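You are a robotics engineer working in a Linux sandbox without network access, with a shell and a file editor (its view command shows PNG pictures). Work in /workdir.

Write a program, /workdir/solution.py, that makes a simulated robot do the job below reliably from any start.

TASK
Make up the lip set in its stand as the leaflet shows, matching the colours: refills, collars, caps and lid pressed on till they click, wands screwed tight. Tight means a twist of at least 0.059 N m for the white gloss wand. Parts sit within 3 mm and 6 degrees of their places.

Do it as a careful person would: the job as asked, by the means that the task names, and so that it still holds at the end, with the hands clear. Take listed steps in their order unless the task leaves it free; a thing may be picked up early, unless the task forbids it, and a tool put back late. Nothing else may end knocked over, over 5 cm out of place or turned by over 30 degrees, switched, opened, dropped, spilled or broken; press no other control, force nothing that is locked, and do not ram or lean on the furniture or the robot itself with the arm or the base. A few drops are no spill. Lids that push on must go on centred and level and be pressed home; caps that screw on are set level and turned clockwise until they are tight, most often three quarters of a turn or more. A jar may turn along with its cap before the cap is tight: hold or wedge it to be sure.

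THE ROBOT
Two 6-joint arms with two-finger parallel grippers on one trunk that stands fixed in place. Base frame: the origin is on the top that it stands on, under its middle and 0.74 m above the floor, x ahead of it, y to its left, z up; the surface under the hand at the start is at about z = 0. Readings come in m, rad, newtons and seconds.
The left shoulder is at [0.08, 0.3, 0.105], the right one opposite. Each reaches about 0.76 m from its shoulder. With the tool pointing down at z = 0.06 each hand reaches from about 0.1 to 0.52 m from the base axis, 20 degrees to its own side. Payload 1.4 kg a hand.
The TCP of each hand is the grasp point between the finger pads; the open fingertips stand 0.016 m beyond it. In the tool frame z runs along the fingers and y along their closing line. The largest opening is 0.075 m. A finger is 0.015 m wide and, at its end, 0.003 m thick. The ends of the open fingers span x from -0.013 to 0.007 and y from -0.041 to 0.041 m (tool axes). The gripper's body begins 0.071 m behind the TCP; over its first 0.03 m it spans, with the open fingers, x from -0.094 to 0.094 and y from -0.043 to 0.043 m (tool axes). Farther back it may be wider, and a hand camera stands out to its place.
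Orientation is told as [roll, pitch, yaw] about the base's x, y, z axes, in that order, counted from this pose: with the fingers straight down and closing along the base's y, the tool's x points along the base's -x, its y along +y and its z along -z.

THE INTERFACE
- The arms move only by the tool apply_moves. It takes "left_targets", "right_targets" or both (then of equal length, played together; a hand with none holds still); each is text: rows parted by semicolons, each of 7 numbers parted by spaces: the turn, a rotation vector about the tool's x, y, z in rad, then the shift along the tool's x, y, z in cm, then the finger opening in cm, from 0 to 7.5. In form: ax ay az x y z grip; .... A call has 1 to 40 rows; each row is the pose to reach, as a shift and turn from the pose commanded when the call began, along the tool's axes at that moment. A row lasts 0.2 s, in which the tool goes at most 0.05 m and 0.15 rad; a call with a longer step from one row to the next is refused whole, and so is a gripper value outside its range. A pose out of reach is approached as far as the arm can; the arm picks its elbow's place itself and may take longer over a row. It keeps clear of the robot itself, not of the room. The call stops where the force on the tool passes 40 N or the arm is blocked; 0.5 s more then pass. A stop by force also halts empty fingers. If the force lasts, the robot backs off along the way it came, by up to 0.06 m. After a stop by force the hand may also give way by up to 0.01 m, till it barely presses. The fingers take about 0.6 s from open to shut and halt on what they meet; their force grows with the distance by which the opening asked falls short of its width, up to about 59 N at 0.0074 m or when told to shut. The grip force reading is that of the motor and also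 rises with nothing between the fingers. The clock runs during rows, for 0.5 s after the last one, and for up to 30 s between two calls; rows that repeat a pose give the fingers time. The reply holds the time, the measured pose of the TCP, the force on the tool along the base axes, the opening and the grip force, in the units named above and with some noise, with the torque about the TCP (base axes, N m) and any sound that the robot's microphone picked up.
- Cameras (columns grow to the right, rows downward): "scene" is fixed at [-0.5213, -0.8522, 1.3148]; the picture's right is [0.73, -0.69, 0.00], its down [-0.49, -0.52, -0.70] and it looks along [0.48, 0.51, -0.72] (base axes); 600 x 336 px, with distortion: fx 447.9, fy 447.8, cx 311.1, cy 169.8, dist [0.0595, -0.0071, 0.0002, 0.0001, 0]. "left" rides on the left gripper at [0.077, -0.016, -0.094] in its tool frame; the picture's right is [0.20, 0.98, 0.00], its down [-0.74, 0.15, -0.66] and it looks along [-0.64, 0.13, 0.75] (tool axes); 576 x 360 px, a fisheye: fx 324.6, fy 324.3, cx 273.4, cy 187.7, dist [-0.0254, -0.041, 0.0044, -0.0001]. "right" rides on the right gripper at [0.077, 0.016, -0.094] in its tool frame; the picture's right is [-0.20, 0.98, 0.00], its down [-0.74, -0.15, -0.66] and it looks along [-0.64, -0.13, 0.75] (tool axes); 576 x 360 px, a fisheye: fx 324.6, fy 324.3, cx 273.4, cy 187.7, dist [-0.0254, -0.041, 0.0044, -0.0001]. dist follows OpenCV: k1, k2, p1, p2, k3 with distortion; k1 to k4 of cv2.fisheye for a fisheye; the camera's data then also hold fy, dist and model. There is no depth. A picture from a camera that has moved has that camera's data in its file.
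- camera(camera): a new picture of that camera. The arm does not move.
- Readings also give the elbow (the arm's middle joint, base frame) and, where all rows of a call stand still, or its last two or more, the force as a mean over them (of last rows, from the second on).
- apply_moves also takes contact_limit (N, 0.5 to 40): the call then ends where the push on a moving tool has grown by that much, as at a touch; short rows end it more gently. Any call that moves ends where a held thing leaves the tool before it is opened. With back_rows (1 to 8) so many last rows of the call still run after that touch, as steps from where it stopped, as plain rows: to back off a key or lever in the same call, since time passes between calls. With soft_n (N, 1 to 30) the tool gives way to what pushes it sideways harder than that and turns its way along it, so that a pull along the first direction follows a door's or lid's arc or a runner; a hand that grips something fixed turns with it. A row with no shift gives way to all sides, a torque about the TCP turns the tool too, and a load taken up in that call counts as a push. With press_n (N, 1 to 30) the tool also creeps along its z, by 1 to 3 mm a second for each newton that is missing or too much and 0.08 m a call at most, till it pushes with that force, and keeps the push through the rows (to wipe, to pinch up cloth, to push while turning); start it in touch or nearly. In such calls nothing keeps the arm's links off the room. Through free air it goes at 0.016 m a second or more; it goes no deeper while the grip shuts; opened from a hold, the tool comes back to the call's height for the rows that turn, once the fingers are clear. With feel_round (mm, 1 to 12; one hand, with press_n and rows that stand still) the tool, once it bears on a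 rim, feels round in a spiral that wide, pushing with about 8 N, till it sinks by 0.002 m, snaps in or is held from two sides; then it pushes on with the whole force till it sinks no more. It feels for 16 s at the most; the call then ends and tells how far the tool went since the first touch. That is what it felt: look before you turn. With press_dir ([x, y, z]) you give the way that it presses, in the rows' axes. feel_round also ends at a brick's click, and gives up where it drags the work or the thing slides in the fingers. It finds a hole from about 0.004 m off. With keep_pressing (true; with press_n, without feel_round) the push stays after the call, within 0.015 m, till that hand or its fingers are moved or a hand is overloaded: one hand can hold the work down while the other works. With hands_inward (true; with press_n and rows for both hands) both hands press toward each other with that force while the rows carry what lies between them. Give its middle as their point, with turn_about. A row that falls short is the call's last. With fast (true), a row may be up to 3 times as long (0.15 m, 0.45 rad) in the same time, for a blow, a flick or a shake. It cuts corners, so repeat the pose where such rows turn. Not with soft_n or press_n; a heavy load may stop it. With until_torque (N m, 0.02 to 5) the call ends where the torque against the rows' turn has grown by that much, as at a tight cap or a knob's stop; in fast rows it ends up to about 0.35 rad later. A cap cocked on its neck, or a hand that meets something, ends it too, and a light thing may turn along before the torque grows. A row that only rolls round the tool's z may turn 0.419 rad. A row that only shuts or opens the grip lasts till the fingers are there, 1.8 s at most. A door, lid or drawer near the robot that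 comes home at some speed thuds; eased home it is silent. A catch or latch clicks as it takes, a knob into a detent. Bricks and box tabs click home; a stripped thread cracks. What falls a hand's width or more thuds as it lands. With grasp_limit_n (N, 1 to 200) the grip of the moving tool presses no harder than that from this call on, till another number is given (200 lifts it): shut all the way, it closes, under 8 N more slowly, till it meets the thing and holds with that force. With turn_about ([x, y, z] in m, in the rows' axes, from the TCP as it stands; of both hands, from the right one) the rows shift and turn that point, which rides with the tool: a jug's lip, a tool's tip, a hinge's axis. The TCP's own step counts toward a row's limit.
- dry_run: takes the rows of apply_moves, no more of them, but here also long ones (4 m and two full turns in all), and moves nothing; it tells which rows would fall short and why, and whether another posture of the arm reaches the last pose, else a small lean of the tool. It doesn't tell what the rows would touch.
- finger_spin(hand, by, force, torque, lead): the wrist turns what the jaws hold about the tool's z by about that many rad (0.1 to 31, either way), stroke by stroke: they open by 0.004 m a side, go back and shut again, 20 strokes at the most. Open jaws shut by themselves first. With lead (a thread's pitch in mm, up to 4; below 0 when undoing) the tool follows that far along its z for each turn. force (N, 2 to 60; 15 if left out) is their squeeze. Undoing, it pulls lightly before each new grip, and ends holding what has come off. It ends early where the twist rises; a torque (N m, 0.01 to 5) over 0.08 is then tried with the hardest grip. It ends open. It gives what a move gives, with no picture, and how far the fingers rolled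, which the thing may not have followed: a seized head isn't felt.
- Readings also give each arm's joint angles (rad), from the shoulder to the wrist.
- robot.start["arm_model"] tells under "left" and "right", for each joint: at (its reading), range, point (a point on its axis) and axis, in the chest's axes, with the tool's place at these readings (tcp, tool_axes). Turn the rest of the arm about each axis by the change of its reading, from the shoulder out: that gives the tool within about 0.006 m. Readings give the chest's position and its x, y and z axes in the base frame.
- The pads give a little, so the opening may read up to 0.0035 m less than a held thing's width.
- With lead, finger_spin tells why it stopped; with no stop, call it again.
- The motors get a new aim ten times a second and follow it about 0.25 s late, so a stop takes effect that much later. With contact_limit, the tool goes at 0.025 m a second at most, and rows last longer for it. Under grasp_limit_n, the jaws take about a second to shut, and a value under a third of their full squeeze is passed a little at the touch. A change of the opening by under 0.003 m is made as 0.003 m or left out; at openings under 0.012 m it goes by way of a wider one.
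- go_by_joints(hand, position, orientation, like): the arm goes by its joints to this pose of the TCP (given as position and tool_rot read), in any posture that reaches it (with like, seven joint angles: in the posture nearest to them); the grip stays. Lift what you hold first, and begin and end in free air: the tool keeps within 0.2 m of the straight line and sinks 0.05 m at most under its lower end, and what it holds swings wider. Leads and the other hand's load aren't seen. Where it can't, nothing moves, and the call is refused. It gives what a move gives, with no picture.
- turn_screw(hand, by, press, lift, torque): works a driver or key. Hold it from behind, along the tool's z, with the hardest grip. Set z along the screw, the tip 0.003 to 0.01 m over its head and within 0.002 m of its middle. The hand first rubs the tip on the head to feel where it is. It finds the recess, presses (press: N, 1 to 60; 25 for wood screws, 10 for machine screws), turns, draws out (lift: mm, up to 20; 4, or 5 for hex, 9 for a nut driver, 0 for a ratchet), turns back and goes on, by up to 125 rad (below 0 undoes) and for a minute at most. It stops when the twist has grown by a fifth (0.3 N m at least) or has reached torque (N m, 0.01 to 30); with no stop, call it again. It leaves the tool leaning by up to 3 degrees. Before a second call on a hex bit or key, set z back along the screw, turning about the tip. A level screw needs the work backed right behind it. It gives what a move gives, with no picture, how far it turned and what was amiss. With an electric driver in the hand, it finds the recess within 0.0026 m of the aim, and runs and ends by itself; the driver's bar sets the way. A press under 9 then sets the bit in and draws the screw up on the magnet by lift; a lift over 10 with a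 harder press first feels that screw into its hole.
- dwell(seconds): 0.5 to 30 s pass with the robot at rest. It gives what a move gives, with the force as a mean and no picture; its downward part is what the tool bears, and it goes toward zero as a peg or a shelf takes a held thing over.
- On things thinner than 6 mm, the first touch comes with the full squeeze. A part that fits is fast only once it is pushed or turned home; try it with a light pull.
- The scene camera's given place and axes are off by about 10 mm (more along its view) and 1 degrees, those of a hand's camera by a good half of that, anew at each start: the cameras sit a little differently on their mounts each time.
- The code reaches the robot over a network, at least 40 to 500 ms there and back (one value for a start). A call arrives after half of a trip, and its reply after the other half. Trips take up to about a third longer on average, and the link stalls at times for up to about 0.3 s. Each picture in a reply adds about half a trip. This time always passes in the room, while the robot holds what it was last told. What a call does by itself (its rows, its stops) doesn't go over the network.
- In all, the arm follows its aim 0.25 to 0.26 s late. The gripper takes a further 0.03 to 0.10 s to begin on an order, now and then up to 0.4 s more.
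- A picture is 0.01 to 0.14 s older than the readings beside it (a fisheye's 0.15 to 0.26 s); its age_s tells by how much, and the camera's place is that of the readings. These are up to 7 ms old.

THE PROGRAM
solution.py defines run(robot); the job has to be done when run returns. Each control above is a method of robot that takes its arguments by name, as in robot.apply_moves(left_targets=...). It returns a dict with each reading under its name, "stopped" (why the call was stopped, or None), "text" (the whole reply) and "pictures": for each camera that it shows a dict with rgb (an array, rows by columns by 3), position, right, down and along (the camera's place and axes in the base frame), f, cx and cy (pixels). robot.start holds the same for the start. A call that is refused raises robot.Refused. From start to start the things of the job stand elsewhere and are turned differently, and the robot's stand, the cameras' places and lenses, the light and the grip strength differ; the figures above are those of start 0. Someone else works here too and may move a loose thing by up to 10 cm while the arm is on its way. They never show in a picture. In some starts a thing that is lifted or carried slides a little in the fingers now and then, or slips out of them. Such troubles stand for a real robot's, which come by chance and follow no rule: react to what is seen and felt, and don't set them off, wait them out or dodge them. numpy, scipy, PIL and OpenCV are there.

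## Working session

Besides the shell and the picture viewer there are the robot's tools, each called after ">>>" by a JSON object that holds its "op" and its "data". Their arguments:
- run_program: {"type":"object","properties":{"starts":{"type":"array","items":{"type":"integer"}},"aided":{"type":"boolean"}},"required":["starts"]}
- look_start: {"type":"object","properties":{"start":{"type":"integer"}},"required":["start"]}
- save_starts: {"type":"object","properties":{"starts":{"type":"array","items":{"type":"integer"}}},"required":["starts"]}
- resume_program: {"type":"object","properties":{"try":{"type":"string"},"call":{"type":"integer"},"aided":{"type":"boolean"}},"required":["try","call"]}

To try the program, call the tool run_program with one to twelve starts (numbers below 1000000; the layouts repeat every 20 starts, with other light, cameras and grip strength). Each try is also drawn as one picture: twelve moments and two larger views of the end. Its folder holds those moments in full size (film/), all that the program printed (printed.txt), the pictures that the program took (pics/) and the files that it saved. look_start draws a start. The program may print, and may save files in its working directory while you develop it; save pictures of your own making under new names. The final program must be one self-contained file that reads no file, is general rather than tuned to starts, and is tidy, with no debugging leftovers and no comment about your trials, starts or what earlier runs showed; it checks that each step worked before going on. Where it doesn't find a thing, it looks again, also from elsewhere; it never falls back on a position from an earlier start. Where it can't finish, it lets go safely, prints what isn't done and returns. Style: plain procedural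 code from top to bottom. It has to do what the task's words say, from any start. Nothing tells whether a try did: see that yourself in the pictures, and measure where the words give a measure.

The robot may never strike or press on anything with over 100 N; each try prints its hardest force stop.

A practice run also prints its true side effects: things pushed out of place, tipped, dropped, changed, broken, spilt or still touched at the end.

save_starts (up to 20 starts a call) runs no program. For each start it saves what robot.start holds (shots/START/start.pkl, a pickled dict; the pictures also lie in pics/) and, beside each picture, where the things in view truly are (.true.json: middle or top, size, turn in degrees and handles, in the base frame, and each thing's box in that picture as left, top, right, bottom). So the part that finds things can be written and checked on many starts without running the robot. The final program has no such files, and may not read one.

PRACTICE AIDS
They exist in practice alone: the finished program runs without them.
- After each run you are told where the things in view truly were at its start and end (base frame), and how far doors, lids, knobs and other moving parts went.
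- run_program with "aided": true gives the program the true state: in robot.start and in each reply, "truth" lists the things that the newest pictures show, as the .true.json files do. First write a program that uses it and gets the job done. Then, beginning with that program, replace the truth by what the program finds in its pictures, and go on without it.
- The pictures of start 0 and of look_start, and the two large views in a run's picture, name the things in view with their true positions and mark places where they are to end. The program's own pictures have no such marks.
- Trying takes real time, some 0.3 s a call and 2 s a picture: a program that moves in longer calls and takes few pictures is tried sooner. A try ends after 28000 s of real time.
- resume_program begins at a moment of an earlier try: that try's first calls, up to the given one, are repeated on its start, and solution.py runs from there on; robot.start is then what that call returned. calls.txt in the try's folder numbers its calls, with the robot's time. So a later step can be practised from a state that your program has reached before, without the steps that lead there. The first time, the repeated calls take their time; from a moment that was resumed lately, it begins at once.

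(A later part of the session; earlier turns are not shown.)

```bash
cd /workdir; cat src/f_work.py
```

```text
# ---------------------------------------------------------------- picking up and putting down

def clearing(kind):
    """How far the hand rises from its grip till the fingertips are over the part."""
    return top_of(kind) - GRIPS[kind][0] * MM + .01


def rise(arm, height):
    tool = tool_of(arm)
    glide(arm, reachable_pose(arm, tool[:3, 3] + height * UP, yaw_of(tool), tilt_of(tool)), .008)


def close_in(arm, thing, yaw, tilt):
    """Brings the open fingers round a thing, looking at it on the way."""
    def grasp(height):
        return raised(square_to(place_of(thing), yaw, thing.kind) @ grip_of(thing.kind, tilt), height)

    park(other_arm(arm))
    arm.opening = open_width(thing.kind)
    approach(arm, lambda: grasp(clearing(thing.kind)))
    for height, within in ((clearing(thing.kind), 3 * MM), (.003, 2 * MM)):
        reach(arm, grasp(height), within, .012)
        pic = watch(arm, place_of(thing)[:3, 3])
        note('pick h', height * 1e3, 'miss', untwist(inv(tool_of(arm)) @ grasp(height)) * 1e3, 'sup', float(thing.support))  # dev
        if thing.parent is None and not among(thing, pic.shown):
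            lose(thing)
            raise Setback(f'the {label(thing)} does not show')
    reach(arm, grasp(0))


def pick(arm, thing, yaw, tilt):
    """Grips a thing, which centres it and squares it between the fingers, and lifts it."""
    close_in(arm, thing, yaw, tilt)
    set_fingers(arm, 0, grasp_limit_n=30)
    note('closed gap', arm.gap * 1e3, 'force', world.reply[f'{arm.name}_grip_force'])  # dev
    if not has_hold(arm, thing):
        lose(thing)
        raise Setback(f'the fingers missed the {label(thing)}')
    lift, local = lift_of(thing), inv(tool_of(arm)) @ place_of(thing)
    squared = pose(local[:3, 3] * [1, 0, 1], about(1, np.arctan2(-local[0, 2], -local[2, 2])) @ DOWN)
    attach(thing, arm, squared, [.008, .012, .008, .0006, .0003, .0007], pose(PAD))
    arm.held, arm.tilt, arm.regrip, thing.sunk_to = thing, tilt, False, 0.
    glide(arm, raised(tool_of(arm), lift), .006)
    check_grip(arm)


def has_hold(arm, thing):
    return abs(arm.gap / MM + .8 - GRIPS[thing.kind][1]) < 2


def check_grip(arm):
    if not has_hold(arm, arm.held):
        raise Setback(f'the {label(arm.held)} has left the fingers')


def look_at_load(arm, spot):
    """Checks the grip and looks at the held thing, which may have slid on its way."""
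    check_grip(arm)
    loosen(arm.held, [.004, .03, .004, .001, .0001, .002], pose(PAD))
    watch(arm, spot)


def holding_pose(thing, place):
    return place @ inv(local_of(thing))


def pushing_aim(arm, q, way, point, force):
    """The aim that takes the joints to q, each going its way, while a point on the tool pushes with a force."""
    return q + arm.lead.mean(0) + way * (arm.lead[1] - arm.lead[0]) / 2 + force @ levers(arm, point) / STIFFNESS


def bear_down(arm, place, force, drive=1., rows=2):
    """Steers the held thing to a place while pushing it down with a force."""
    q, lower = (joints_for(arm, holding_pose(arm.held, raised(place, height))) for height in (0, -.002))
    way = drive * np.clip((lower - arm.q) / .005, -1, 1)
    return send(arm, np.linspace(arm.aim, pushing_aim(arm, q, way, place[:3, 3], -force * UP), rows + 1)[1:])


def put_down(arm, spot):
    """Stands the held thing on a free spot; a wand goes back into its rack."""
    thing = arm.held
    depth = RACKED['wand'][1] * (thing.kind == 'wand')
    park(other_arm(arm))
    approach(arm, lambda: holding_pose(thing, raised(spot, depth + .012)))
    look_at_load(arm, spot[:3, 3])
    reach(arm, holding_pose(thing, raised(spot, depth + .003)), 1.5 * MM, .006)
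    for _ in range(8 + int(depth / .002)):
        height = place_of(thing)[2, 3] - spot[2, 3]
        bear_down(arm, raised(spot, height - .003), 0)
        if height - .0007 < place_of(thing)[2, 3] - spot[2, 3] < .002:
            break
    note('put down', untwist(inv(spot) @ place_of(thing)) * 1e3)  # dev
    if place_of(thing)[2, 3] > spot[2, 3] + .007:
        raise Setback(f'the {label(thing)} does not come down')
    send(arm, [resting_aim(arm)])
    set_fingers(arm, open_width(thing.kind))
    place = upright((*place_of(thing)[:2, 3], spot[2, 3]), yaw_of(place_of(thing)))
    attach(thing, None, place, [0, 0, .03, .002, .002, .0003])
    arm.held, thing.sunk_to = None, depth
    unsettle(arm, JOLT)
    rise(arm, clearing(thing.kind))
    watch(arm, spot[:3, 3])


def set_aside(arm):
    """Stands what the hand holds on the handiest free spot."""
    thing = arm.held
    spots = sorted(free_spots(), key=lambda spot: norm(spot[:2] - thing.home[:2, 3]))[:6]
    options = [(*best_yaws(arm, thing, upright(spot, 0), None, [arm.tilt])[0], spot)
               for spot in ([thing.home[:3, 3]] if thing.kind == 'wand' else spots)]
    cost, yaw, spot = min(options, key=lambda option: option[0], default=(np.inf, 0, None))
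    if cost > TOO_COSTLY:
        raise Setback(f'there is no room to put down the {label(thing)}')
    put_down(arm, upright(spot, yaw))


def mislay(thing):
    """Notes that a part has left the fingers or its holder and has to be looked for on the table."""
    attach(thing, None, upright((*place_of(thing)[:2, 3], TRAY), 0), np.zeros(6))
    lose(thing)


# ---------------------------------------------------------------- setting in

JOLT = np.array([3, 6, 6, 6, 4, 3]) * 1e-3
# Where to set a part down on the mouth, try after try: so many mm further back and to the side.
LANDINGS = ((0, 0), (.7, 0), (1, 1.2), (1, -1.2), (-1, 0), (2.5, 0), (1.5, 2.4), (1.5, -2.4))
# A square part would stick on the first wall that it meets, so it is pushed toward each of the two in turn.
SWINGS = np.array([30, -30, 0]) * DEG


def aim_at(arm, spot):
    """Turns the wrist till the held thing's foot will land on a spot when the shoulder alone lowers it."""
    for _ in range(3):
        foot = place_of(arm.held)[:3, 3]
        lever = levers(arm, foot)
        landing = np.eye(3)[:2] - np.outer(lever[:2, 1] / lever[2, 1], UP)
        miss = landing @ (spot - foot)
        if norm(miss) < .7 * MM:
            break
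        change = np.zeros(6)
        change[3:5] = np.linalg.solve(landing @ lever[:, 3:5], miss)
        change *= abs(change) > .002
        goal = arm.q + change
        follow(arm, [goal - .014 * (change != 0)] * 2 + [goal])


def slip_in(arm, mouth, low, length):
    """Sets the leaning thing down on the mouth, slides it by a length or till its low edge catches, and rights it."""
    thing = arm.held
    fit, foot = FITS[thing.kind], place_of(thing)[:3, 3]
    rel = lambda: untwist(inv(mouth) @ place_of(thing)) * 1e3  # dev
    lever = levers(arm, foot)
    sweep = (-low if fit.ring else low) * (fit.lean > 0)
    shoulder, sliding = np.eye(6)[1], np.zeros((6, 3))
    sliding[[1, 3, 4]] = inv(lever[:, [1, 3, 4]])
    down = arm.q + shoulder * (mouth[2, 3] - foot[2] - .001) / lever[2, 1]
    aims = [pushing_aim(arm, q, shoulder, foot, 0 * UP) for q in np.linspace(arm.q, down, 4)]
    aims += [pushing_aim(arm, down, shoulder, foot, -force * UP) for force in (.6, 1.2, 2, 2)]
    push = np.zeros(3)
    for turn in SWINGS if thing.kind in SQUARE else [0]:
        toward = about(2, turn) @ sweep
        way = np.where(shoulder, 1, np.clip(.6 * sliding @ toward, -1, 1))
        for push in np.linspace(push, toward, 4 if push.any() else 8):
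            aims.append(pushing_aim(arm, down + length * sliding @ push, way, foot, 1.8 * push - 2 * UP))
        aims += aims[-1:]
    send(arm, aims)
    note('   slid', rel(), world.reply[f'{arm.name}_ft_force'])  # dev
    caught, shares = pose(place_of(thing)[:3, 3], mouth[:3, :3]), np.linspace(0, 1, 7)[1:]
    path = [joints_for(arm, holding_pose(thing, raised(leaning(caught, low, fit.lean * (1 - k)), -.003 * k)))
            for k in shares]
    way = np.clip((path[-1] - arm.q) / .01, -1, 1)
    aims = [pushing_aim(arm, q, way, foot, 1.5 * (1 - k * k) * sweep - 1.5 * UP) for q, k in zip(path, shares)]
    send(arm, aims + aims[-1:] + [resting_aim(arm, path[-1])])
    note('   righted', rel(), world.reply[f'{arm.name}_ft_force'])  # dev


def jolted(arm, holder):
    """Adds the doubt that comes of a touch: the arm flexes, and the holder shifts within its play."""
    unsettle(arm, JOLT)
    if holder.kind != 'stand':
        loosen(holder, [.02, .02, .02, .0003, .0003, 0])
        holder = holder.parent
    loosen(holder, [0, 0, .003, .0004, .0004, 0])
    if arm.held:
        loosen(arm.held, [.003, .02, .003, .0004, .0001, .0006], pose(PAD))


def enter(arm, holder, yaw):
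    """Brings the held thing's foot into or round its holder's mouth."""
    thing, fit = arm.held, FITS[arm.held.kind]

    def mouth():
        return square_to(place_of(holder) @ mouth_on(holder, thing), yaw, thing.kind)

    def observe():
        check_grip(arm)
        watch(arm, mouth()[:3, 3])

    rel = lambda: untwist(inv(mouth()) @ place_of(thing)) * 1e3  # dev
    before = local_of(thing)  # dev
    loosen(thing, [.004, .03, .004, .001, .0001, .002], pose(PAD))
    approach(arm, lambda: holding_pose(thing, raised(mouth(), fit.over)))
    look_at_load(arm, mouth()[:3, 3])
    note('over', rel(), 'in hand', untwist(inv(before) @ local_of(thing)) * 1e3, 'sup', float(thing.support), float(holder.support))  # dev
    reach(arm, holding_pose(thing, raised(mouth(), fit.over)), 2.5 * MM)
    low, errors = low_side(arm, mouth(), thing.kind), [np.zeros(3)]
    for back, across in np.array(LANDINGS) * MM + (fit.back, 0):
        aside = back * (low if fit.ring else -low) + across * np.cross(UP, low) + np.mean(errors[-3:], 0)
        lever = levers(arm, mouth()[:3, 3])[:, 1]
        hover = pose(aside + lever * .005 / lever[2]) @ leaning(mouth(), low, fit.lean)
        reach(arm, holding_pose(thing, hover), 2 * MM, .008)
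        observe()
        aim_at(arm, mouth()[:3, 3] + aside)
        note('  hover', rel(), 'sup', float(thing.support), float(holder.support), versus(thing, holder))  # dev
        slip_in(arm, mouth(), low, back + .0055)
        jolted(arm, holder)
        observe()
        note('   seen', rel(), float(thing.support), float(holder.support), versus(thing, holder))  # dev
        depth = mouth()[2, 3] - place_of(thing)[2, 3]
        if depth > .003:
            note('ENTERED', label(thing), LANDINGS.index((round((back - fit.back) / MM, 1), round(across / MM, 1))))  # dev
            return
        # The thing stands on the rim, so the depth that seems to show is the camera's error along its line of sight.
        sight = (place_of(thing) - camera_of(arm))[:3, 3]
        errors.append(sight * (1, 1, 0) / -sight[2] * np.clip(depth, -.002, .002))
        glide(arm, holding_pose(thing, upright(place_of(thing)[:3, 3] + (depth + .007) * UP, yaw_of(mouth()))), .004)
        jolted(arm, holder)
        observe()
    raise Setback(f'the {label(thing)} would not go in')


def seat_of(holder, thing):
    """Where a push brings the thing, in its holder's frame: a wand to the top of the thread, all else home."""
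    return raised(mouth_on(holder, thing), THREAD * (thing.kind == 'wand') - FITS[thing.kind].depth)


def over_seat(thing, holder):
    return (place_of(thing) - place_of(holder) @ seat_of(holder, thing))[2, 3]


def press_home(arm, holder, heard):
    """Pushes the held thing down: ever harder till it clicks, or else to its seat, rocking it where it catches."""
    thing, fit, force, catches, rocking = arm.held, FITS[arm.held.kind], 1.5, 0, False
    pocket = place_of(world.stand) @ mouth_on(world.stand, thing if holder is world.stand else holder)
    axis = upright((*pocket[:2, 3], 0), yaw_of(place_of(thing)))
    for _ in range(40):
        height, sway = place_of(thing)[2, 3], about(2, 2.8 * catches) @ (.006 * rocking, 0, 0)
        reply = bear_down(arm, pose(sway) @ raised(axis, height - .004), force)
        note('   sink F', force, 'short', over_seat(thing, holder) * 1e3, 'off', untwist(inv(axis) @ place_of(thing))[:5] * 1e3, 'F', reply[f'{arm.name}_ft_force'], reply['stopped'], 'SNAP' * (world.heard - heard), 'ROCK' * int(rocking))  # dev
        if reply['stopped'] or (fit.clicks and world.heard > heard):
            break
        stalled = height - place_of(thing)[2, 3] < .001
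        rocking = stalled and force >= fit.push
        if rocking and (fit.clicks or catches == 8 or not .002 < over_seat(thing, holder) < .012):
            break
        catches += rocking
        force = min(fit.push, force + stalled * min(force, 3))
    bear_down(arm, raised(axis, place_of(thing)[2, 3]), 0, .3, 3 + int(force / 4))
    note('   eased', over_seat(thing, holder) * 1e3, world.reply[f'{arm.name}_ft_force'])  # dev
    if fit.clicks:
        if world.heard == heard:
            thing.failures += 1
            raise Setback(f'the {label(thing)} did not click')
        return
    check_grip(arm)
    jolted(arm, holder)
    look(arm)
    note('  pressed', over_seat(thing, holder) * 1e3, float(thing.support), versus(thing, holder))  # dev
    if over_seat(thing, holder) > .004:
        raise Setback(f'the {label(thing)} is stuck on its way')


def let_go(arm, holder):
    """Opens the fingers from the thing, which then rides on the holder."""
    thing = arm.held
    turn = yaw_of(place_of(thing)) - yaw_of(place_of(holder))
    set_fingers(arm, open_width(thing.kind))
    play = [.02, .02, .02, .0005, .0005, .0015] if holder.kind == 'stand' else [.01, .01, 0, .0002, .0002, .0015]
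    attach(thing, holder, square_to(seat_of(holder, thing), turn, thing.kind), play)
    arm.held = None
    jolted(arm, holder)


def check_fitted(arm, thing):
    """Lifts the open hand off a fitted part and makes sure that the part has stayed on its holder."""
    for _ in range(3):
        rise(arm, clearing(thing.kind))
        if not among(thing, look(arm).missing):
            note('left', thing.kind, untwist(inv(seat_of(thing.parent, thing)) @ local_of(thing)) * 1e3, float(thing.support), versus(thing, thing.parent))  # dev
            return
    mislay(thing)
    raise Setback(f'the {label(thing)} has not stayed in its place')


# ---------------------------------------------------------------- screwing

STROKE = np.linspace(50, -50, 19) * DEG


def plan_stroke(wand):
    """The arm, the tilt and the yaws with which a wand is best turned."""
    foot, options = place_of(wand)[:3, 3], []
    for arm in world.arms:
        scene = surroundings(arm, wand, wand.parent, foot)
        for tilt, yaw in product(TILTS[2:], bearing(arm, foot) + np.arange(-45, 46, 15) * DEG):
            tools = [upright(foot, yaw + turn) @ grip_of('wand', tilt) for turn in STROKE[::6]]
            cost = sum(pose_cost(arm, [tool, tool], tool[:3, 3], *scene) for tool in tools)
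            options.append((cost + tilt_cost(tilt), arm, tilt, yaw))
    cost, arm, tilt, yaw = min(options, key=lambda option: option[0])
    note('stroke plan', arm.name, cost, tilt / DEG, (yaw - bearing(arm, foot)) / DEG)  # dev
    if cost == np.inf:
        raise Setback('there is no room to turn the wand')
    return arm, tilt, yaw + STROKE


def stroke(arm, wand, tilt, yaws):
    """Turns the open hand back, grips the wand and turns it clockwise. Notes the twists halfway and at the end."""
    def grasp(yaw):
        return upright(place_of(wand)[:3, 3], yaw) @ grip_of('wand', tilt)

    turn = wrapped(yaw_of(tool_of(arm)) - yaws[0])
    follow(arm, [joints_for(arm, grasp(yaws[0] + rest)) for rest in np.linspace(turn, 0, 2 + int(abs(turn) / .125))])
    watch(arm, place_of(wand)[:3, 3])
    reach(arm, grasp(yaws[0]))
    set_fingers(arm, 0, grasp_limit_n=20)
    if not has_hold(arm, wand):
        raise Setback('the fingers missed the wand')
    path = np.array([joints_for(arm, raised(grasp(yaw), -.001)) for yaw in yaws])
    ways = np.clip(np.gradient(path, axis=0) / .002, -1, 1)
    aims = [pushing_aim(arm, q, way, grasp(0)[:3, 3], -1.5 * UP) for q, way in zip(path, ways)]
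    wand.twists.append([send(arm, half)[f'{arm.name}_moment'][2] for half in (aims[:10], aims[10:])])
    note('  stroke', np.array(wand.twists[-1]), 'lag', (arm.q - path[-1]) * 1e3, 'short', over_seat(wand, wand.parent) * 1e3, float(wand.support), versus(wand, wand.parent))  # dev
    send(arm, [resting_aim(arm, path[-1])])
    set_fingers(arm, .03)
    jolted(arm, wand.parent)
    wand.local = raised(wand.local, -np.clip(over_seat(wand, wand.parent) + THREAD, 0, .0007))
    loosen(wand, [0, 0, 0, 0, 0, .0007])


def screw_tight(colour):
    """Turns a tube's wand till it resists a whole stroke by well over the twist that counts as tight."""
    wand = fitted('wand', colour)
    arm, tilt, yaws = plan_stroke(wand)
    close_in(arm, wand, yaws[0], tilt)
    for _ in range(14):
        stroke(arm, wand, tilt, yaws)
        if min(wand.twists[-1]) > np.median(wand.twists[:5]) + 1.7 * TIGHT:
            rise(arm, clearing('wand'))
            note('tight', len(wand.twists), float(np.median(wand.twists[:5])), min(wand.twists[-1]))  # dev
            return
    raise Setback('the wand does not get tight')


# ---------------------------------------------------------------- the job

def fetch(thing, holder):
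    """Gets a thing into a hand that can fit it, if need be by way of the other one."""
    for _ in range(3):
        move = plan(thing, holder)
        note('====', label(thing), label(holder), move.arm.name, 'tilt', move.tilt / DEG, 'cost', move.cost, 'spot', move.spot)  # dev
        pick(move.arm, thing, move.pick_yaw, move.tilt)
        if move.spot is None:
            return move.arm
        put_down(move.arm, upright(move.spot, move.put_yaw))
    raise Setback(f'there is no room to handle the {label(thing)}')


def fit_part(kind, colour):
    """Fits the part of a kind that belongs at the pocket of a colour. One that fails is set down and taken anew."""
    if fitted(kind, colour):
        return
    for arm in world.arms:
        if arm.held and arm.regrip:
            set_aside(arm)
    holder = holder_for(kind, colour)
    arm = next((arm for arm in world.arms if arm.held), None) or fetch(part_for(kind, colour), holder)
    thing, heard = arm.held, world.heard
    park(other_arm(arm))
    cost, yaw = best_yaws(arm, thing, place_of(holder) @ mouth_on(holder, thing), holder, [arm.tilt])[0]
    try:
        if cost > TOO_COSTLY:
            raise Setback(f'the {label(thing)} cannot be fitted as it is held')
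        checkpoint()  # dev
        enter(arm, holder, yaw)
        press_home(arm, holder, heard)
    except Setback:
        if not unsure():
            arm.regrip = kind != 'wand' or cost > TOO_COSTLY
        raise
    let_go(arm, holder)
    check_fitted(arm, thing)


def back_off():
    """Lifts both hands clear of the things, and notes what has left them."""
    for arm in world.arms:
        if arm.held and not has_hold(arm, arm.held):
            mislay(arm.held)
            arm.held = None
        if not arm.held and arm.opening == 0:
            set_fingers(arm, min(.075, max(arm.gap, .018) + .014))
        if tool_of(arm)[2, 3] < cruise(arm) - .01:
            rise(arm, cruise(arm) - tool_of(arm)[2, 3])
        if arm.adrift:
            take_command(arm)


def clear_hands():
    """Sets down what the hands hold and takes them out of the way."""
    for arm in world.arms:
        if arm.held:
            set_aside(arm)
        park(arm)


def persist(name, step, *arguments, tries=10, seek=True):
    """Tries a step till it works, each time first finding the things that have gone astray. Tells whether it did."""
    for _ in range(tries):
        try:
            back_off()
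            if seek:
                look_around()
            step(*arguments)
            checkpoint()  # dev
            return True
        except (Setback, world.robot.Refused) as trouble:
            print(f'{name}: {trouble}')
            note('SETBACK', trouble); checkpoint()  # dev
    return False


def steps():
    """The leaflet's steps in their order: a name, a function and its arguments."""
    yield 'finding the parts', note_homes
    for kind, fit in FITS.items():
        for colour in COLOURS[kind if fit.holder == 'stand' else fit.holder]:
            yield f'{kind} at the {colour} pocket', fit_part, kind, colour
            if kind == 'wand':
                yield f'screwing the wand at the {colour} pocket', screw_tight, colour


def run(robot):
    wake(robot)
    list_things()
    to_do = list(steps())
    while to_do and persist(*to_do[0]):
        del to_do[0]
    persist('clearing the hands', clear_hands, tries=3, seek=False)
    print('Not done: ' + '; '.join(step[0] for step in to_do) if to_do else 'The lip set is made up.')
```

```bash
cd /workdir; cat src/c_see.py; cat src/dev.py; cat e18.py; cat e21.py
```

```text
# ---------------------------------------------------------------- shapes as the camera sees them

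def dots(a, b, spacing):
    """Points along a straight edge, with its direction."""
    a, b = np.array(a, float), np.array(b, float)
    count = max(2, round(norm(b - a) / spacing))
    share = .5 + .92 * ((np.arange(count)[:, None] + .5) / count - .5)
    return np.hstack([(a + (b - a) * share) * MM, np.tile((b - a) / norm(b - a), (count, 1))])


def corners(x, y, half_x, half_y, z):
    return [(x + i * half_x, y + j * half_y, z) for i, j in ((-1, -1), (1, -1), (1, 1), (-1, 1))]


def outline(points, spacing):
    return np.vstack([dots(a, b, spacing) for a, b in zip(points, points[1:] + points[:1])])


def ring(radius, z):
    angle = np.linspace(0, 2 * np.pi, int(12 + 1.5 * radius), endpoint=False)
    cos, sin = np.cos(angle), np.sin(angle)
    return np.c_[radius * cos * MM, radius * sin * MM, np.full_like(cos, z * MM), -sin, cos, 0 * cos]


def fixed_edges(kind):
    edges, pieces = [], PIECES[kind]
    for i, (form, a, b, foot, top, _) in enumerate(pieces):
        if form == 'box':
            spacing = 6 if kind == 'stand' else 3.5
            low, high = corners(0, 0, a, b, foot), corners(0, 0, a, b, top)
            edges.append(outline(high, spacing))
            if kind != 'stand':
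                edges += [outline(low, spacing)] + [dots(p, q, 4) for p, q in zip(low, high)]
        else:
            if i == 0 or pieces[i - 1][2] != a:
                edges.append(ring(a, foot))
            has_rim = pieces[i + 1][1] < b if i + 1 < len(pieces) else kind != 'refill'
            if has_rim:
                edges.append(ring(b, top))
    if kind in BORES:
        edges.append(ring(BORES[kind], pieces[-1][4]))
    if kind == 'stand':
        edges += [outline(corners(x, y, 9, 3, 30), 4) for x, y in MARKS]
    return np.vstack(edges)


def solids(kind):
    out = []
    for form, a, b, foot, top, _ in PIECES[kind]:
        if form == 'box':
            out.append(hull(np.array(corners(0, 0, a, b, foot) + corners(0, 0, a, b, top)) * MM))
        else:
            angle = np.arange(20) * np.pi / 10
            out.append(hull([np.array([r * np.cos(t), r * np.sin(t), z]) * MM
                             for t in angle for r, z in ((a, foot), (b, top))]))
    return out


EDGES = {kind: fixed_edges(kind) for kind in PIECES}
SOLIDS = {kind: solids(kind) for kind in PIECES}
RIMS = {colour: outline(corners(x, y, width / 2, width / 2, 30), 3.5) for colour, (x, y, width) in POCKETS.items()}

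# A finger's outline (mm): x, distance from its pad's plane, z. First the one on the camera's side.
FINGERS = np.array([[[3.6, .1, 16.2], [5.4, 2.3, 14.7], [5.3, 7.2, -12.6], [5.2, 24.6, -54.3],
                     [5.4, 24.5, -60.7], [-10.4, -.1, 14], [-54.1, 1, -46.6]],
                    [[4, .3, 15.8], [5.6, 2.4, 14.8], [5.7, 7.1, -12.4], [5.8, 22.5, -49.5],
                     [4.4, 23.9, -60.7], [-8.3, .3, 15.3], [-54.5, .6, -46.2]]])
FINGER_SOLIDS = [
    [[4, 0, 16.2], [5.5, 2.4, 15], [-9.4, 0, 15], [-9.4, 1.5, 14], [5.5, 0, -12.6], [5.5, 7.2, -12.6],
     [-29.5, 0, -12.6]],
    [[5.5, 0, -12.6], [5.5, 7.2, -12.6], [-29.5, 0, -12.6], [5.5, 24.6, -54], [5.5, 0, -75], [5.5, 24.6, -75],
     [-54.5, 0, -46.5], [-75, 0, -75], [-75, 20, -75]],
    [[-58, 0, -43], [-96, 0, -54], [-96, 24, -54], [-96, 0, -75], [-96, 24, -75], [-58, 0, -75]]]


def on_finger(points, sign, gap):
    return np.array(points, float) * [1, sign, 1] + [0, sign * gap / MM / 2, 0]


def finger_edges(arm):
    edges = []
    for finger, sign in zip(FINGERS, (-arm.side, arm.side)):
        p = on_finger(finger, sign, arm.gap)
        for a, b, spacing in ((1, 2, 3), (2, 3, 3), (3, 4, 3), (5, 6, 5), (0, 5, 4)):
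            edges.append(dots(p[a], p[b], spacing))
    return np.vstack(edges)


def block(xs, ys, zs):
    return hull(np.array(list(product(xs, ys, zs))) * MM)


def gripper_solids(gap):
    fingers = [hull(on_finger(piece, sign, gap) * MM) for piece in FINGER_SOLIDS for sign in (-1, 1)]
    return fingers + [block((-96, 7), (-45, 45), (-64, -200))]


def edges_of(kind, eye):
    """Edge points and directions in a thing's own frame, with the outlines of round pieces as seen from eye."""
    edges, toward, away = [EDGES[kind]], np.arctan2(eye[1], eye[0]), np.hypot(eye[0], eye[1]) / MM
    for form, a, b, foot, top, _ in PIECES[kind]:
        if form == 'round':
            aside = np.arccos(np.clip((a + (b - a) / (top - foot) * (eye[2] / MM - foot)) / max(away, 1e-6), -1, 1))
            for t in (toward + aside, toward - aside):
                cos, sin = np.cos(t), np.sin(t)
                edges.append(dots((a * cos, a * sin, foot), (b * cos, b * sin, top), 2.5))
    if kind == 'stand':
        filled = [t.colour for t in world.things if t.parent is not None and t.parent.kind == 'stand']
        edges += [rim for colour, rim in RIMS.items() if colour not in filled]
    return np.vstack(edges)


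# ---------------------------------------------------------------- pictures

def take_picture(arm, shot=None):
    shot = shot or world.robot.camera(camera=arm.name)['pictures'][arm.name]
    rgb = cv2.GaussianBlur(shot['rgb'].astype(np.float32), (0, 0), .6)
    smooth = cv2.GaussianBlur(np.sqrt(rgb + 10), (0, 0), .8)
    du, dv = (cv2.Sobel(smooth, cv2.CV_32F, *order, ksize=3) for order in ((1, 0), (0, 1)))
    uu, uv, vv = (cv2.transform(a * b, np.ones((1, 3))) for a, b in ((du, du), (du, dv), (dv, dv)))
    scale = max(.5, 3 * float(np.sqrt(np.median((uu + vv)[::4, ::4]))))
    across = [np.sqrt(np.maximum(uu * np.float32(np.cos(t) ** 2) + uv * np.float32(np.sin(2 * t))
                                 + vv * np.float32(np.sin(t) ** 2), 0)) for t in np.arange(8) * np.pi / 8]
    sharp = [np.maximum(across[k] - across[k - 4], 0) for k in range(8)]
    sharp = [m / (m + 2 * scale) for m in sharp]
    wide = [cv2.GaussianBlur(m, (0, 0), 2) for m in sharp]
    grain = float(np.median(norm(rgb[::3, 2::3] - rgb[::3, :-2:3], axis=2)))
    return Bag(arm=arm, rgb=rgb, sharp=np.array(sharp), wide=np.array(wide), grain=max(grain, 1.5),
               focal=np.array([shot['f'], shot['fy']]), centre=np.array([shot['cx'], shot['cy']]),
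               dist=np.array(shot['dist']), size=np.array(rgb.shape[1::-1]))


def project(pic, points):
    off = np.maximum(np.hypot(points[..., 0], points[..., 1]), 1e-12)
    angle = np.minimum(np.arctan2(off, points[..., 2]), 1.3)
    bent = angle * (1 + angle ** 2 * np.polyval(pic.dist[::-1], angle ** 2))
    return points[..., :2] * (bent / off)[..., None] * pic.focal + pic.centre


def in_picture(pic, pixels, border=5):
    return (((pixels > border) & (pixels < pic.size - 1 - border)).all(-1)
            & (norm(pixels - pic.centre, axis=-1) < .94 * pic.focal[0]))


def sample(image, pixels):
    flat = pixels.astype(np.float32).reshape(len(pixels), -1, 2)
    out = cv2.remap(image, flat, None, cv2.INTER_LINEAR, borderMode=cv2.BORDER_REPLICATE)
    return out.reshape(pixels.shape[:-1] + image.shape[2:])


def screens(arm):
    """All that may hide something from the arm's camera: owner, frame (from the camera's), solids, bounding ball."""
    return [(None, mount_of(arm), gripper_solids(arm.gap), None)] + screens_of(world.things, camera_of(arm))


def screens_of(things, camera):
    out = []
    for thing in things:
        frame, top = inv(place_of(thing)) @ camera, top_of(thing.kind)
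        radius = np.hypot(top / 2, 1.42 * max(piece[1] for piece in PIECES[thing.kind]) * MM) + 2 * MM
        out.append((thing, frame, SOLIDS[thing.kind], (mapped(inv(frame), (0, 0, top / 2)), radius)))
    return out


def in_sight(points, owner, blockers):
    """Which of a thing's points (camera frame) nothing hides."""
    clear = np.ones(len(points), bool)
    rays = points / norm(points, axis=1, keepdims=True)
    for thing, frame, pieces, ball in blockers:
        near = clear if ball is None else clear & (ball[0] @ ball[0] - (rays @ ball[0]) ** 2 < ball[1] ** 2)
        if near.any():
            margin = -.25 * MM if thing is owner else .8 * MM
            own = mapped(frame, points[near])
            clear[near] = ~np.any([hides(planes, frame[:3, 3], own, margin) for planes in pieces], axis=0)
    return clear


def seen_edges(pic, thing, blockers):
    """The edges of a thing that should show in the picture, in its own frame."""
    if thing.kind == 'arm':
        return finger_edges(thing)
    frame = inv(camera_of(pic.arm)) @ place_of(thing)
    edges = edges_of(thing.kind, inv(frame)[:3, 3])
    edges = edges[edges[:, 2] >= thing.sunk_to - 1e-6]
    edges = edges[in_picture(pic, project(pic, mapped(frame, edges[:, :3])))]
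    return edges[in_sight(mapped(frame, edges[:, :3]), thing, blockers)]


def drawn(pic, thing, edges):
    """Pixels and normals of edge points, and how the pixels move with the thing's twist before the camera."""
    frame = inv(camera_of(pic.arm)) @ place_of(thing)
    points = mapped(frame, edges[:, :3])
    pixels = project(pic, points)
    shift = np.stack([project(pic, points + step) - pixels for step in np.eye(3) * 1e-6], 2) / 1e-6
    along = np.einsum('nij,nj->ni', shift, edges[:, 3:] @ frame[:3, :3].T)
    normals = along[:, ::-1] * [1, -1] / np.maximum(norm(along, axis=1, keepdims=True), 1e-9)
    return pixels, normals, np.concatenate([np.cross(points[:, None], shift), shift], 2)


def find_edges(pic, pixels, normals, reach_px):
    """How far along its normal each point's edge lies, and a weight for its contrast."""
    steps = np.arange(-reach_px - 1.5, reach_px + 1.6, .5)
    centres = pixels[:, None] + normals[:, None] * steps[:, None]
    aside = normals[:, None, ::-1] * [1, -1]
    profile = sum(sample(pic.rgb, centres + k * aside) for k in (-1.5, 0, 1.5)) / 3
    slope = norm(profile[:, 3:] - profile[:, :-3], axis=2)
    steps = (steps[3:] + steps[:-3]) / 2
    peak = (slope[:, 1:-1] >= slope[:, :-2]) & (slope[:, 1:-1] > slope[:, 2:])
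    merit = peak * np.sqrt(slope[:, 1:-1]) * np.exp(-(steps[1:-1] / reach_px) ** 2)
    best, rows = merit.argmax(1) + 1, np.arange(len(pixels))
    before, top, after = (slope[rows, best + k] for k in (-1, 0, 1))
    offset = steps[best] + .25 * (before - after) / np.minimum(before - 2 * top + after, -1e-6)
    weight = np.clip((top - 1.2 * pic.grain) / (3 * pic.grain), 0, 1) * (merit.max(1) > 0) * in_picture(pic, pixels, 2)
    return np.where(weight > 0, offset, 0), weight


# ---------------------------------------------------------------- fitting the state to a picture

def edge_score(maps, pixels, normals):
    """Mean edge strength under sets of edge points (the last axis but one)."""
    facing = np.round(np.arctan2(normals[..., 1], normals[..., 0]) * 8 / np.pi).astype(int) % 8
    u = np.clip(pixels[..., 0] + .5, 0, maps.shape[2] - 1).astype(np.int32)
    v = np.clip(pixels[..., 1] + .5, 0, maps.shape[1] - 1).astype(np.int32)
    return maps[facing, v, u].mean(-1)


def search(pic, group, root, rounds):
    """Tries out the ways in which the picture of a group is most in doubt, and moves the state to the best.

    root is a square root of the state's covariance; what is left of it is returned.
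    """
    for _ in range(rounds):
        moves = motion_in_view(pic.arm, [thing for thing, _ in group])
        parts = [drawn(pic, thing, edges) for thing, edges in group]
        thin = slice(None, None, sum(len(edges) for _, edges in group) // 160 + 1)
        pixels, normals = (np.vstack([part[k] for part in parts])[thin] for k in (0, 1))
        flow = np.concatenate([part[2] @ (move @ root) for part, move in zip(parts, moves)])[thin]
        _, sizes, ways = np.linalg.svd(np.einsum('ni,nis->ns', normals, flow), full_matrices=False)
        sizes, ways = np.maximum(sizes[:3] / np.sqrt(len(pixels)), 1e-9), ways[:3]
        if sizes[0] < .6:
            break
        step = max(.9, np.prod(6.4 * np.maximum(sizes, .3)) ** (1 / 3) / 24)
        ticks = [np.arange(-int(3.2 * size / step), int(3.2 * size / step) + 1) * step / size for size in sizes]
        tries = np.stack(np.meshgrid(*ticks), -1).reshape(-1, 3).astype(np.float32)
        shifts = (tries @ (flow @ ways.T).reshape(-1, 3).T.astype(np.float32)).reshape(len(tries), -1, 2)
        score = edge_score(pic.wide if sizes[0] > 2 else pic.sharp, pixels.astype(np.float32) + shifts, normals)
        best = tries[(score * (1 - .012 * (tries ** 2).sum(1))).argmax()]
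        world.x = world.x + root @ (best @ ways)
        root = root - (root @ ways.T) * (1 - np.minimum(1, max(step, .25 * sizes[0]) * .55 / sizes)) @ ways
    return root


def square_root(cov):
    values, vectors = np.linalg.eigh(cov)
    kept = values > 1e-14
    return vectors[:, kept] * np.sqrt(values[kept])


def refine(pic, group, prior, root, reach_px):
    """One pass of the filter's update from the edges near the drawn ones. Returns the covariance after it."""
    moves = motion_in_view(pic.arm, [thing for thing, _ in group])
    found = []
    for (thing, edges), move in zip(group, moves):
        pixels, normals, flow = drawn(pic, thing, edges)
        outward = pixels - pixels.mean(0)
        bias = np.c_[.15 * normals, .35 * (normals * outward).sum(1) / norm(outward, axis=1).mean()]
        slopes = np.einsum('ni,nis->ns', normals, flow)
        found.append((thing, slopes, move, bias, *find_edges(pic, pixels, normals, reach_px)))
    start = world.x
    for _ in range(3):
        grip, pull = np.eye(root.shape[1]), 0
        for thing, slopes, move, bias, offset, weight in found:
            left = offset - slopes @ (move @ (world.x - start))
            thing.support = np.mean((abs(left) < .9) * np.minimum(1, 2 * weight))
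            trust = weight / (1 + (left / (.3 * reach_px)) ** 2) ** 2 / .4 ** 2
            # All edges of one thing share a small bias in place and size, which their number does not average out.
            both = np.c_[slopes, bias, offset + slopes @ (move @ (start - prior))]
            sums = both.T @ (both * trust[:, None])
            sums -= sums[:, 6:9] @ np.linalg.solve(sums[6:9, 6:9] + np.eye(3), sums[6:9])
            lever = move @ root
            grip = grip + lever.T @ sums[:6, :6] @ lever
            pull = pull + lever.T @ sums[:6, 9]
        world.x = prior + root @ np.linalg.solve(grip, pull)
    return root @ np.linalg.solve(grip, root.T)


def seek_load(pic, load, root):
    """Searches for the held thing, but leaves it where it was unless that fits worse: edges behind it may mislead."""
    prior, trials = world.x, []
    rest = search(pic, [load], root, 2)
    for start in (prior, world.x):
        world.x = start
        for reach_px in (3, 2, 1.5):
            refine(pic, [load], prior, root, reach_px)
        trials.append((load[0].support, world.x))
    world.x = max(trials, key=lambda trial: trial[0])[1]
    return rest


def visible_group(pic, things):
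    blockers = screens(pic.arm)
    group = [(thing, seen_edges(pic, thing, blockers)) for thing in things]
    return [(thing, edges) for thing, edges in group if len(edges) >= (60 if thing.kind == 'stand' else 14)]


def fit(pic, things):
    """Corrects the state by a picture, noting the things that showed and those that should have but did not.

    Returns the share of the standing things' edges that were found.
    """
    prior, root, pic.missing = world.x.copy(), square_root(world.cov), []
    group = visible_group(pic, things)
    standing = [each for each in group if not rides_on(each[0], pic.arm)]
    rest = search(pic, standing, root, 3) if standing else root
    for each in sorted(group, key=lambda each: -len(each[1])):
        rest = seek_load(pic, each, rest) if each[0] is pic.arm.held else search(pic, [each], rest, 2)
    cov, group = world.cov, visible_group(pic, things)
    for reach_px in (3, 2, 2, 1.5):
        if not group:
            world.x, cov = prior, world.cov
            break
        cov = refine(pic, group, prior, root, reach_px)
        if reach_px == 2:
            pic.missing += [t for t, _ in group if t.kind != 'arm' and t.support < (.4 if t.kind == 'stand' else .25)]
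            group = [each for each in group if not among(each[0], pic.missing)]
    world.cov, pic.shown = cov, [thing for thing, _ in group]
    if not standing:
        return 1.
    return np.average([t.support for t, _ in standing], weights=[len(edges) for _, edges in standing])


def among(thing, things):
    return any(thing is other for other in things)


def look(arm):
    """Takes a picture and fits the state to it, with more doubt about the arm and its load if it fits badly."""
    pic, trials = take_picture(arm), []
    for thing in world.things:
        if thing.parent is None:
            loosen(thing, [0, 0, .002, .00015, .00015, 0])
    things = [t for t in world.things if not any(rides_on(t, other) for other in world.arms if other is not arm)]
    x, cov = world.x, world.cov
    for doubt in (0, .012, .03):
        world.x, world.cov = x.copy(), cov.copy()
        unsettle(arm, doubt)
        if arm.held:
            loosen(arm.held, doubt * np.array([.3, 5, .3, .1, 0, .13]), pose(PAD))
        share = min(fit(pic, things), arm.held.support + .1 if arm.held else 1)
        trials.append((share - 8 * doubt, world.x, world.cov, pic.shown, pic.missing, [t.support for t in things]))
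        if trials[-1][0] > .5:
            break
    _, world.x, world.cov, pic.shown, pic.missing, supports = max(trials, key=lambda trial: trial[0])
    pic.trials, pic.share = len(trials), max(trial[0] for trial in trials)  # dev
    for thing, support in zip(things, supports):
        thing.support = support
    return pic


def wake(robot):
    """Sets up the state and finds how the cameras sit on the hands from the fingers' outlines."""
    vars(world).update(robot=robot, x=np.zeros(0), cov=np.zeros((0, 0)), things=[], lost=[], back=np.inf, heard=0,
                       dice=np.random.default_rng(0))
    world.arms = [new_arm('left', 1), new_arm('right', -1)]
    read(robot.start)
    for arm in world.arms:
        cut_adrift(arm)
        fit(take_picture(arm, robot.start['pictures'][arm.name]), [arm])


# ---- development harness
import pickle, time, sys, traceback
np.set_printoptions(precision=2, suppress=True, linewidth=200)
CALLS = []
LOGF = []
def note(*a):
    s = ' '.join(('%.2f' % x) if isinstance(x, float) else str(x) for x in a)
    LOGF.append('[%d %.0fs] ' % (len(CALLS) + getattr(world, 'call0', 0), getattr(world, 'reply', {}).get('time_s', 0)) + s)
    if getattr(world, 'echo', False): print(LOGF[-1])
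class Recorder:
    def __init__(s, robot, keep=False): s.robot, s.start, s.Refused, s.keep = robot, robot.start, robot.Refused, keep
    def __getattr__(s, name):
        def call(**k):
            r = getattr(s.robot, name)(**k)
            q = dict(r)
            if not s.keep and q.get('pictures'): q['pictures'] = {n: {a: b for a, b in p.items() if a != 'rgb'} for n, p in q['pictures'].items()}
            CALLS.append((name, k, q)); return r
        return call
def dump():
    pickle.dump((world.robot.start, CALLS), open('calls.pkl', 'wb')); open('log.txt', 'w').write('\n'.join(LOGF) + '\n')
def overlay(pic,things=None,s=2,box=None):
    box=box or (0,0,576,360); x0,y0,x1,y1=box
    im=cv2.resize((255*(pic.rgb[y0:y1,x0:x1,::-1]/255.)**.75).astype(np.uint8),None,fx=s,fy=s,interpolation=cv2.INTER_CUBIC)
    for t,e in visible_group(pic,things or world.things):
        uv=drawn(pic,t,e)[0]; col=(255,255,0) if t.kind=='arm' or t.support>=.35 else (0,0,255)
        for u,v in uv: cv2.circle(im,(int((u-x0+.5)*s*8),int((v-y0+.5)*s*8)),7,col,-1,cv2.LINE_AA,3)
    return np.ascontiguousarray(im[::-1,::-1])
def show(pic):
    if not getattr(world, 'overlays', False): return
    cv2.imwrite('o%04d.jpg' % (len(CALLS) + getattr(world, 'call0', 0)), overlay(pic, s=3), [cv2.IMWRITE_JPEG_QUALITY, 88])
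def checkpoint():
    n = len(CALLS) + getattr(world, 'call0', 0)
    d = {k: v for k, v in world.__dict__.items() if k not in ('robot', 'reply')}
    pickle.dump(d, open('state%04d.pkl' % n, 'wb')); note('checkpoint', n)
def restore(robot, path, keep=False):
    world.__dict__.update(pickle.load(open(path, 'rb'))); world.robot = Recorder(robot, keep)
    world.call0 = int(path[-8:-4]); read(robot.start)
def seed_truth(robot):
    c = [t for p in [robot.start['truth']] for t in (p['things'] if isinstance(p, dict) else p) if 'stand' in t['name']][0]['centre']
    s = min(LAYOUTS, key=lambda s: norm(np.array(LAYOUTS[s][0][2][:2]) - c[:2]))
    for k, col, (x, y, z, yaw) in LAYOUTS[s]:
        t = new_thing(k, col, upright((x, y, z), yaw), [0, 0, .02, .001, .001, .0003]); t.sunk_to = {'wand': .043, 'refill': .008}.get(k, 0)
    return s
def find(kind, colour=None):
    return [t for t in world.things if t.kind == kind and colour in (None, t.colour)]
_look = look
def look(arm, pic=None):
    global take_picture
    if pic is None and getattr(world, 'keep_states', True):
        n = len(CALLS) + getattr(world, 'call0', 0) + 1
        d = {k: v for k, v in world.__dict__.items() if k not in ('robot', 'reply')}; d['cov'] = d['cov'].astype(np.float32)
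        pickle.dump(d, open('pre%04d.pkl' % n, 'wb'))
    t0 = time.process_time(); keep = take_picture; given = pic
    if given is not None: take_picture = lambda a: given
    try: pic = _look(arm)
    finally: take_picture = keep
    note('      look', arm.name, 'share', float(pic.share), '*' * (pic.trials - 1), 'missing', ['%s %.2f' % (label(t), t.support) for t in pic.missing], 'held', float(arm.held.support) if arm.held else '', 'cpu', time.process_time() - t0)
    return pic
def truths():
    for n, k, r in CALLS[::-1][:1]:
        t = r.get('truth')
        if t: return t['things'] if isinstance(t, dict) else t
    return []
def true_of(thing):
    c = place_of(thing) @ [0, 0, top_of(thing.kind) / 2, 1]
    T = [x for x in truths() if x['name'].split()[-1] == thing.kind and (thing.kind not in COLOURS or thing.colour in x['name'])]
    return min(T, key=lambda x: norm(x['centre'] - c[:3])) if T else None
def versus(thing, holder):
    a, b = true_of(thing), true_of(holder)
    if not a or not b: return ''
    mid = lambda t: mapped(place_of(t), (0, 0, top_of(t.kind) / 2))
    stand = world.stand; s = true_of(stand)
    turn = wrapped(s['yaw'] * DEG - yaw_of(place_of(stand)), np.pi) if s else 0
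    return 'ERR %s tilt %d' % ((about(2, turn) @ (mid(thing) - mid(holder)) - (np.array(a['centre']) - b['centre'])) * 1e3, a['tilt'])
def tr(near, r=.012):
    t = world.reply.get('truth'); t = t['things'] if isinstance(t, dict) else t
    c = place_of(near)[:2, 3]
    return ' '.join('%s(%d,%d,%d t%d y%d)' % (x['name'].split()[-1], *np.round(np.r_[x['centre'][:2], x['foot_top_z'][0]] * 1e3), x['tilt'], x['yaw']) for x in t or [] if norm(x['centre'][:2] - c) < r and 'stand' not in x['name'])
def new_thing(kind, colour, place, spread):
    thing = Bag(kind=kind, colour=colour, slots=new_slots(np.zeros(6)), done=False, sunk_to=0., support=1., home=place, sightings=2, failures=0, tones=[], alarms=0, twists=[])
    attach(thing, None, place, spread)
    world.things.append(thing)
    return thing


_run = run
def run(robot):
    try: _run(Recorder(robot))
    except Exception as e: print(repr(e)); note(traceback.format_exc())
    finally: dump()

_homes = note_homes
def note_homes():
    _homes()
    if int(world.robot.start['pictures']['left']['f'] * 1e4) % 1 == 0 and abs(place_of(world.stand)[0, 3]) < .41:
        for kind in ('collar', 'cap', 'wand'):
            a, b, c = sorted(things_of(kind), key=lambda t: -t.home[1, 3])
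            if kind != 'wand': a.failures = b.failures = 2; c.failures = 1
        note('SHUFFLED')
_run = run
def run(robot):
    try: _run(Recorder(robot))
    except Exception as e: print(repr(e)); note(traceback.format_exc())
    finally: dump()
```

```bash
cd /workdir; grep -n "====\|SETBACK" runs/032_start55/log.txt | tail -30; echo; grep -n "====\|SETBACK" runs/032_start35/log.txt | tail -60
```

```text
34:[40 99s] ==== orange tube white stand right tilt 8.00 cost 3.38 spot [0.18 0.   0.  ]
45:[65 141s] ==== orange tube white stand left tilt 20.00 cost 1.22 spot None
74:[105 221s] ==== brown tube white stand right tilt 24.00 cost 2.80 spot None
104:[143 294s] ==== teal tube white stand right tilt 16.00 cost 0.88 spot None
133:[178 358s] ==== gold collar orange tube right tilt 32.00 cost 4.10 spot None
165:[218 429s] ==== gold collar brown tube right tilt 24.00 cost 1.73 spot None
197:[259 502s] ==== gold collar teal tube right tilt 16.00 cost 0.51 spot None
200:[265 514s] SETBACK the gold collar is not where it was
204:[268 524s] ==== gold collar teal tube right tilt 16.00 cost 0.51 spot None
238:[308 596s] ==== white wand orange tube right tilt 36.00 cost 6.54 spot None
292:[443 860s] ==== white wand brown tube right tilt 32.00 cost 4.10 spot None
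346:[582 1134s] ==== white wand teal tube right tilt 24.00 cost 1.73 spot None
399:[716 1392s] ==== red case white stand left tilt 20.00 cost 1.42 spot None
428:[757 1468s] ==== pink case white stand left tilt 20.00 cost 1.23 spot None
457:[794 1536s] ==== purple case white stand left tilt 20.00 cost 1.40 spot None
493:[837 1617s] ==== red refill red case left tilt 8.00 cost 0.06 spot None
522:[869 1674s] ==== pink refill pink case left tilt 12.00 cost 0.22 spot None
551:[905 1736s] ==== purple refill purple case left tilt 20.00 cost 1.00 spot None
580:[947 1811s] ==== gold cap red case left tilt 16.00 cost 0.51 spot None
607:[981 1873s] ==== gold cap pink case left tilt 20.00 cost 1.00 spot None
634:[1016 1934s] ==== gold cap purple case left tilt 24.00 cost 1.77 spot None
661:[1058 2006s] ==== green pot white stand left tilt 8.00 cost 3.87 spot [0.18 0.   0.  ]
672:[1084 2053s] ==== green pot white stand right tilt 20.00 cost 1.70 spot None
699:[1121 2129s] ==== gold lid green pot left tilt 28.00 cost 2.81 spot None

46:[53 117s] ==== orange tube white stand right tilt 8.00 cost 3.31 spot [0.18 0.   0.  ]
57:[76 153s] ==== orange tube white stand left tilt 16.00 cost 1.14 spot None
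87:[115 218s] ==== brown tube white stand right tilt 24.00 cost 2.63 spot None
123:[163 297s] ==== teal tube white stand right tilt 16.00 cost 0.89 spot None
153:[205 360s] ==== gold collar orange tube right tilt 32.00 cost 4.10 spot None
187:[254 427s] SETBACK the gold collar did not click
193:[266 446s] ==== gold collar orange tube right tilt 32.00 cost 4.10 spot None
230:[311 507s] SETBACK the gold collar did not click
236:[324 527s] ==== gold collar orange tube right tilt 32.00 cost 4.10 spot None
272:[368 589s] SETBACK the gold collar did not click
278:[382 610s] ==== gold collar orange tube right tilt 32.00 cost 4.10 spot None
314:[425 670s] SETBACK the gold collar did not click
320:[441 694s] ==== gold collar orange tube right tilt 32.00 cost 4.10 spot None
356:[486 757s] SETBACK the gold collar did not click
362:[501 780s] ==== gold collar orange tube right tilt 32.00 cost 4.10 spot None
397:[546 844s] SETBACK the gold collar did not click
403:[561 867s] ==== gold collar orange tube right tilt 32.00 cost 4.10 spot None
441:[604 927s] ==== gold collar brown tube right tilt 24.00 cost 1.73 spot None
478:[648 990s] ==== gold collar teal tube right tilt 16.00 cost 0.51 spot None
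508:[685 1045s] ==== white wand orange tube right tilt 40.00 cost 8.00 spot None
569:[818 1266s] ==== white wand brown tube right tilt 32.00 cost 4.10 spot None
625:[963 1505s] ==== white wand teal tube right tilt 24.00 cost 1.73 spot None
677:[1076 1694s] ==== red case white stand left tilt 16.00 cost 1.22 spot None
705:[1114 1755s] ==== pink case white stand left tilt 20.00 cost 1.22 spot None
733:[1149 1810s] ==== purple case white stand left tilt 20.00 cost 1.38 spot None
762:[1189 1871s] ==== red refill red case left tilt 8.00 cost 0.06 spot None
791:[1229 1929s] ==== pink refill pink case left tilt 12.00 cost 0.22 spot None
820:[1267 1983s] ==== purple refill purple case left tilt 20.00 cost 1.00 spot None
850:[1302 2035s] ==== gold cap red case left tilt 16.00 cost 0.51 spot None
877:[1332 2079s] ==== gold cap pink case left tilt 20.00 cost 1.00 spot None
903:[1369 2132s] ==== gold cap purple case left tilt 24.00 cost 1.83 spot None
931:[1403 2180s] ==== green pot white stand left tilt 8.00 cost 3.86 spot [0.18 0.   0.  ]
942:[1428 2218s] ==== green pot white stand right tilt 20.00 cost 1.69 spot None
968:[1459 2274s] ==== gold lid green pot left tilt 28.00 cost 2.76 spot None
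985:[1485 2321s] SETBACK the left arm cannot reach there
990:[1502 2349s] SETBACK the gold lid does not come down
995:[1519 2374s] SETBACK the gold lid does not come down
1000:[1536 2399s] SETBACK the gold lid does not come down
1005:[1553 2424s] SETBACK the gold lid does not come down
1010:[1570 2450s] SETBACK the gold lid does not come down
1015:[1587 2475s] SETBACK the gold lid does not come down
1020:[1604 2500s] SETBACK the gold lid does not come down
1025:[1621 2525s] SETBACK the gold lid does not come down
1030:[1638 2551s] SETBACK the gold lid does not come down
1035:[1655 2576s] SETBACK the gold lid does not come down
1040:[1672 2602s] SETBACK the gold lid does not come down
1045:[1689 2628s] SETBACK the gold lid does not come down
```

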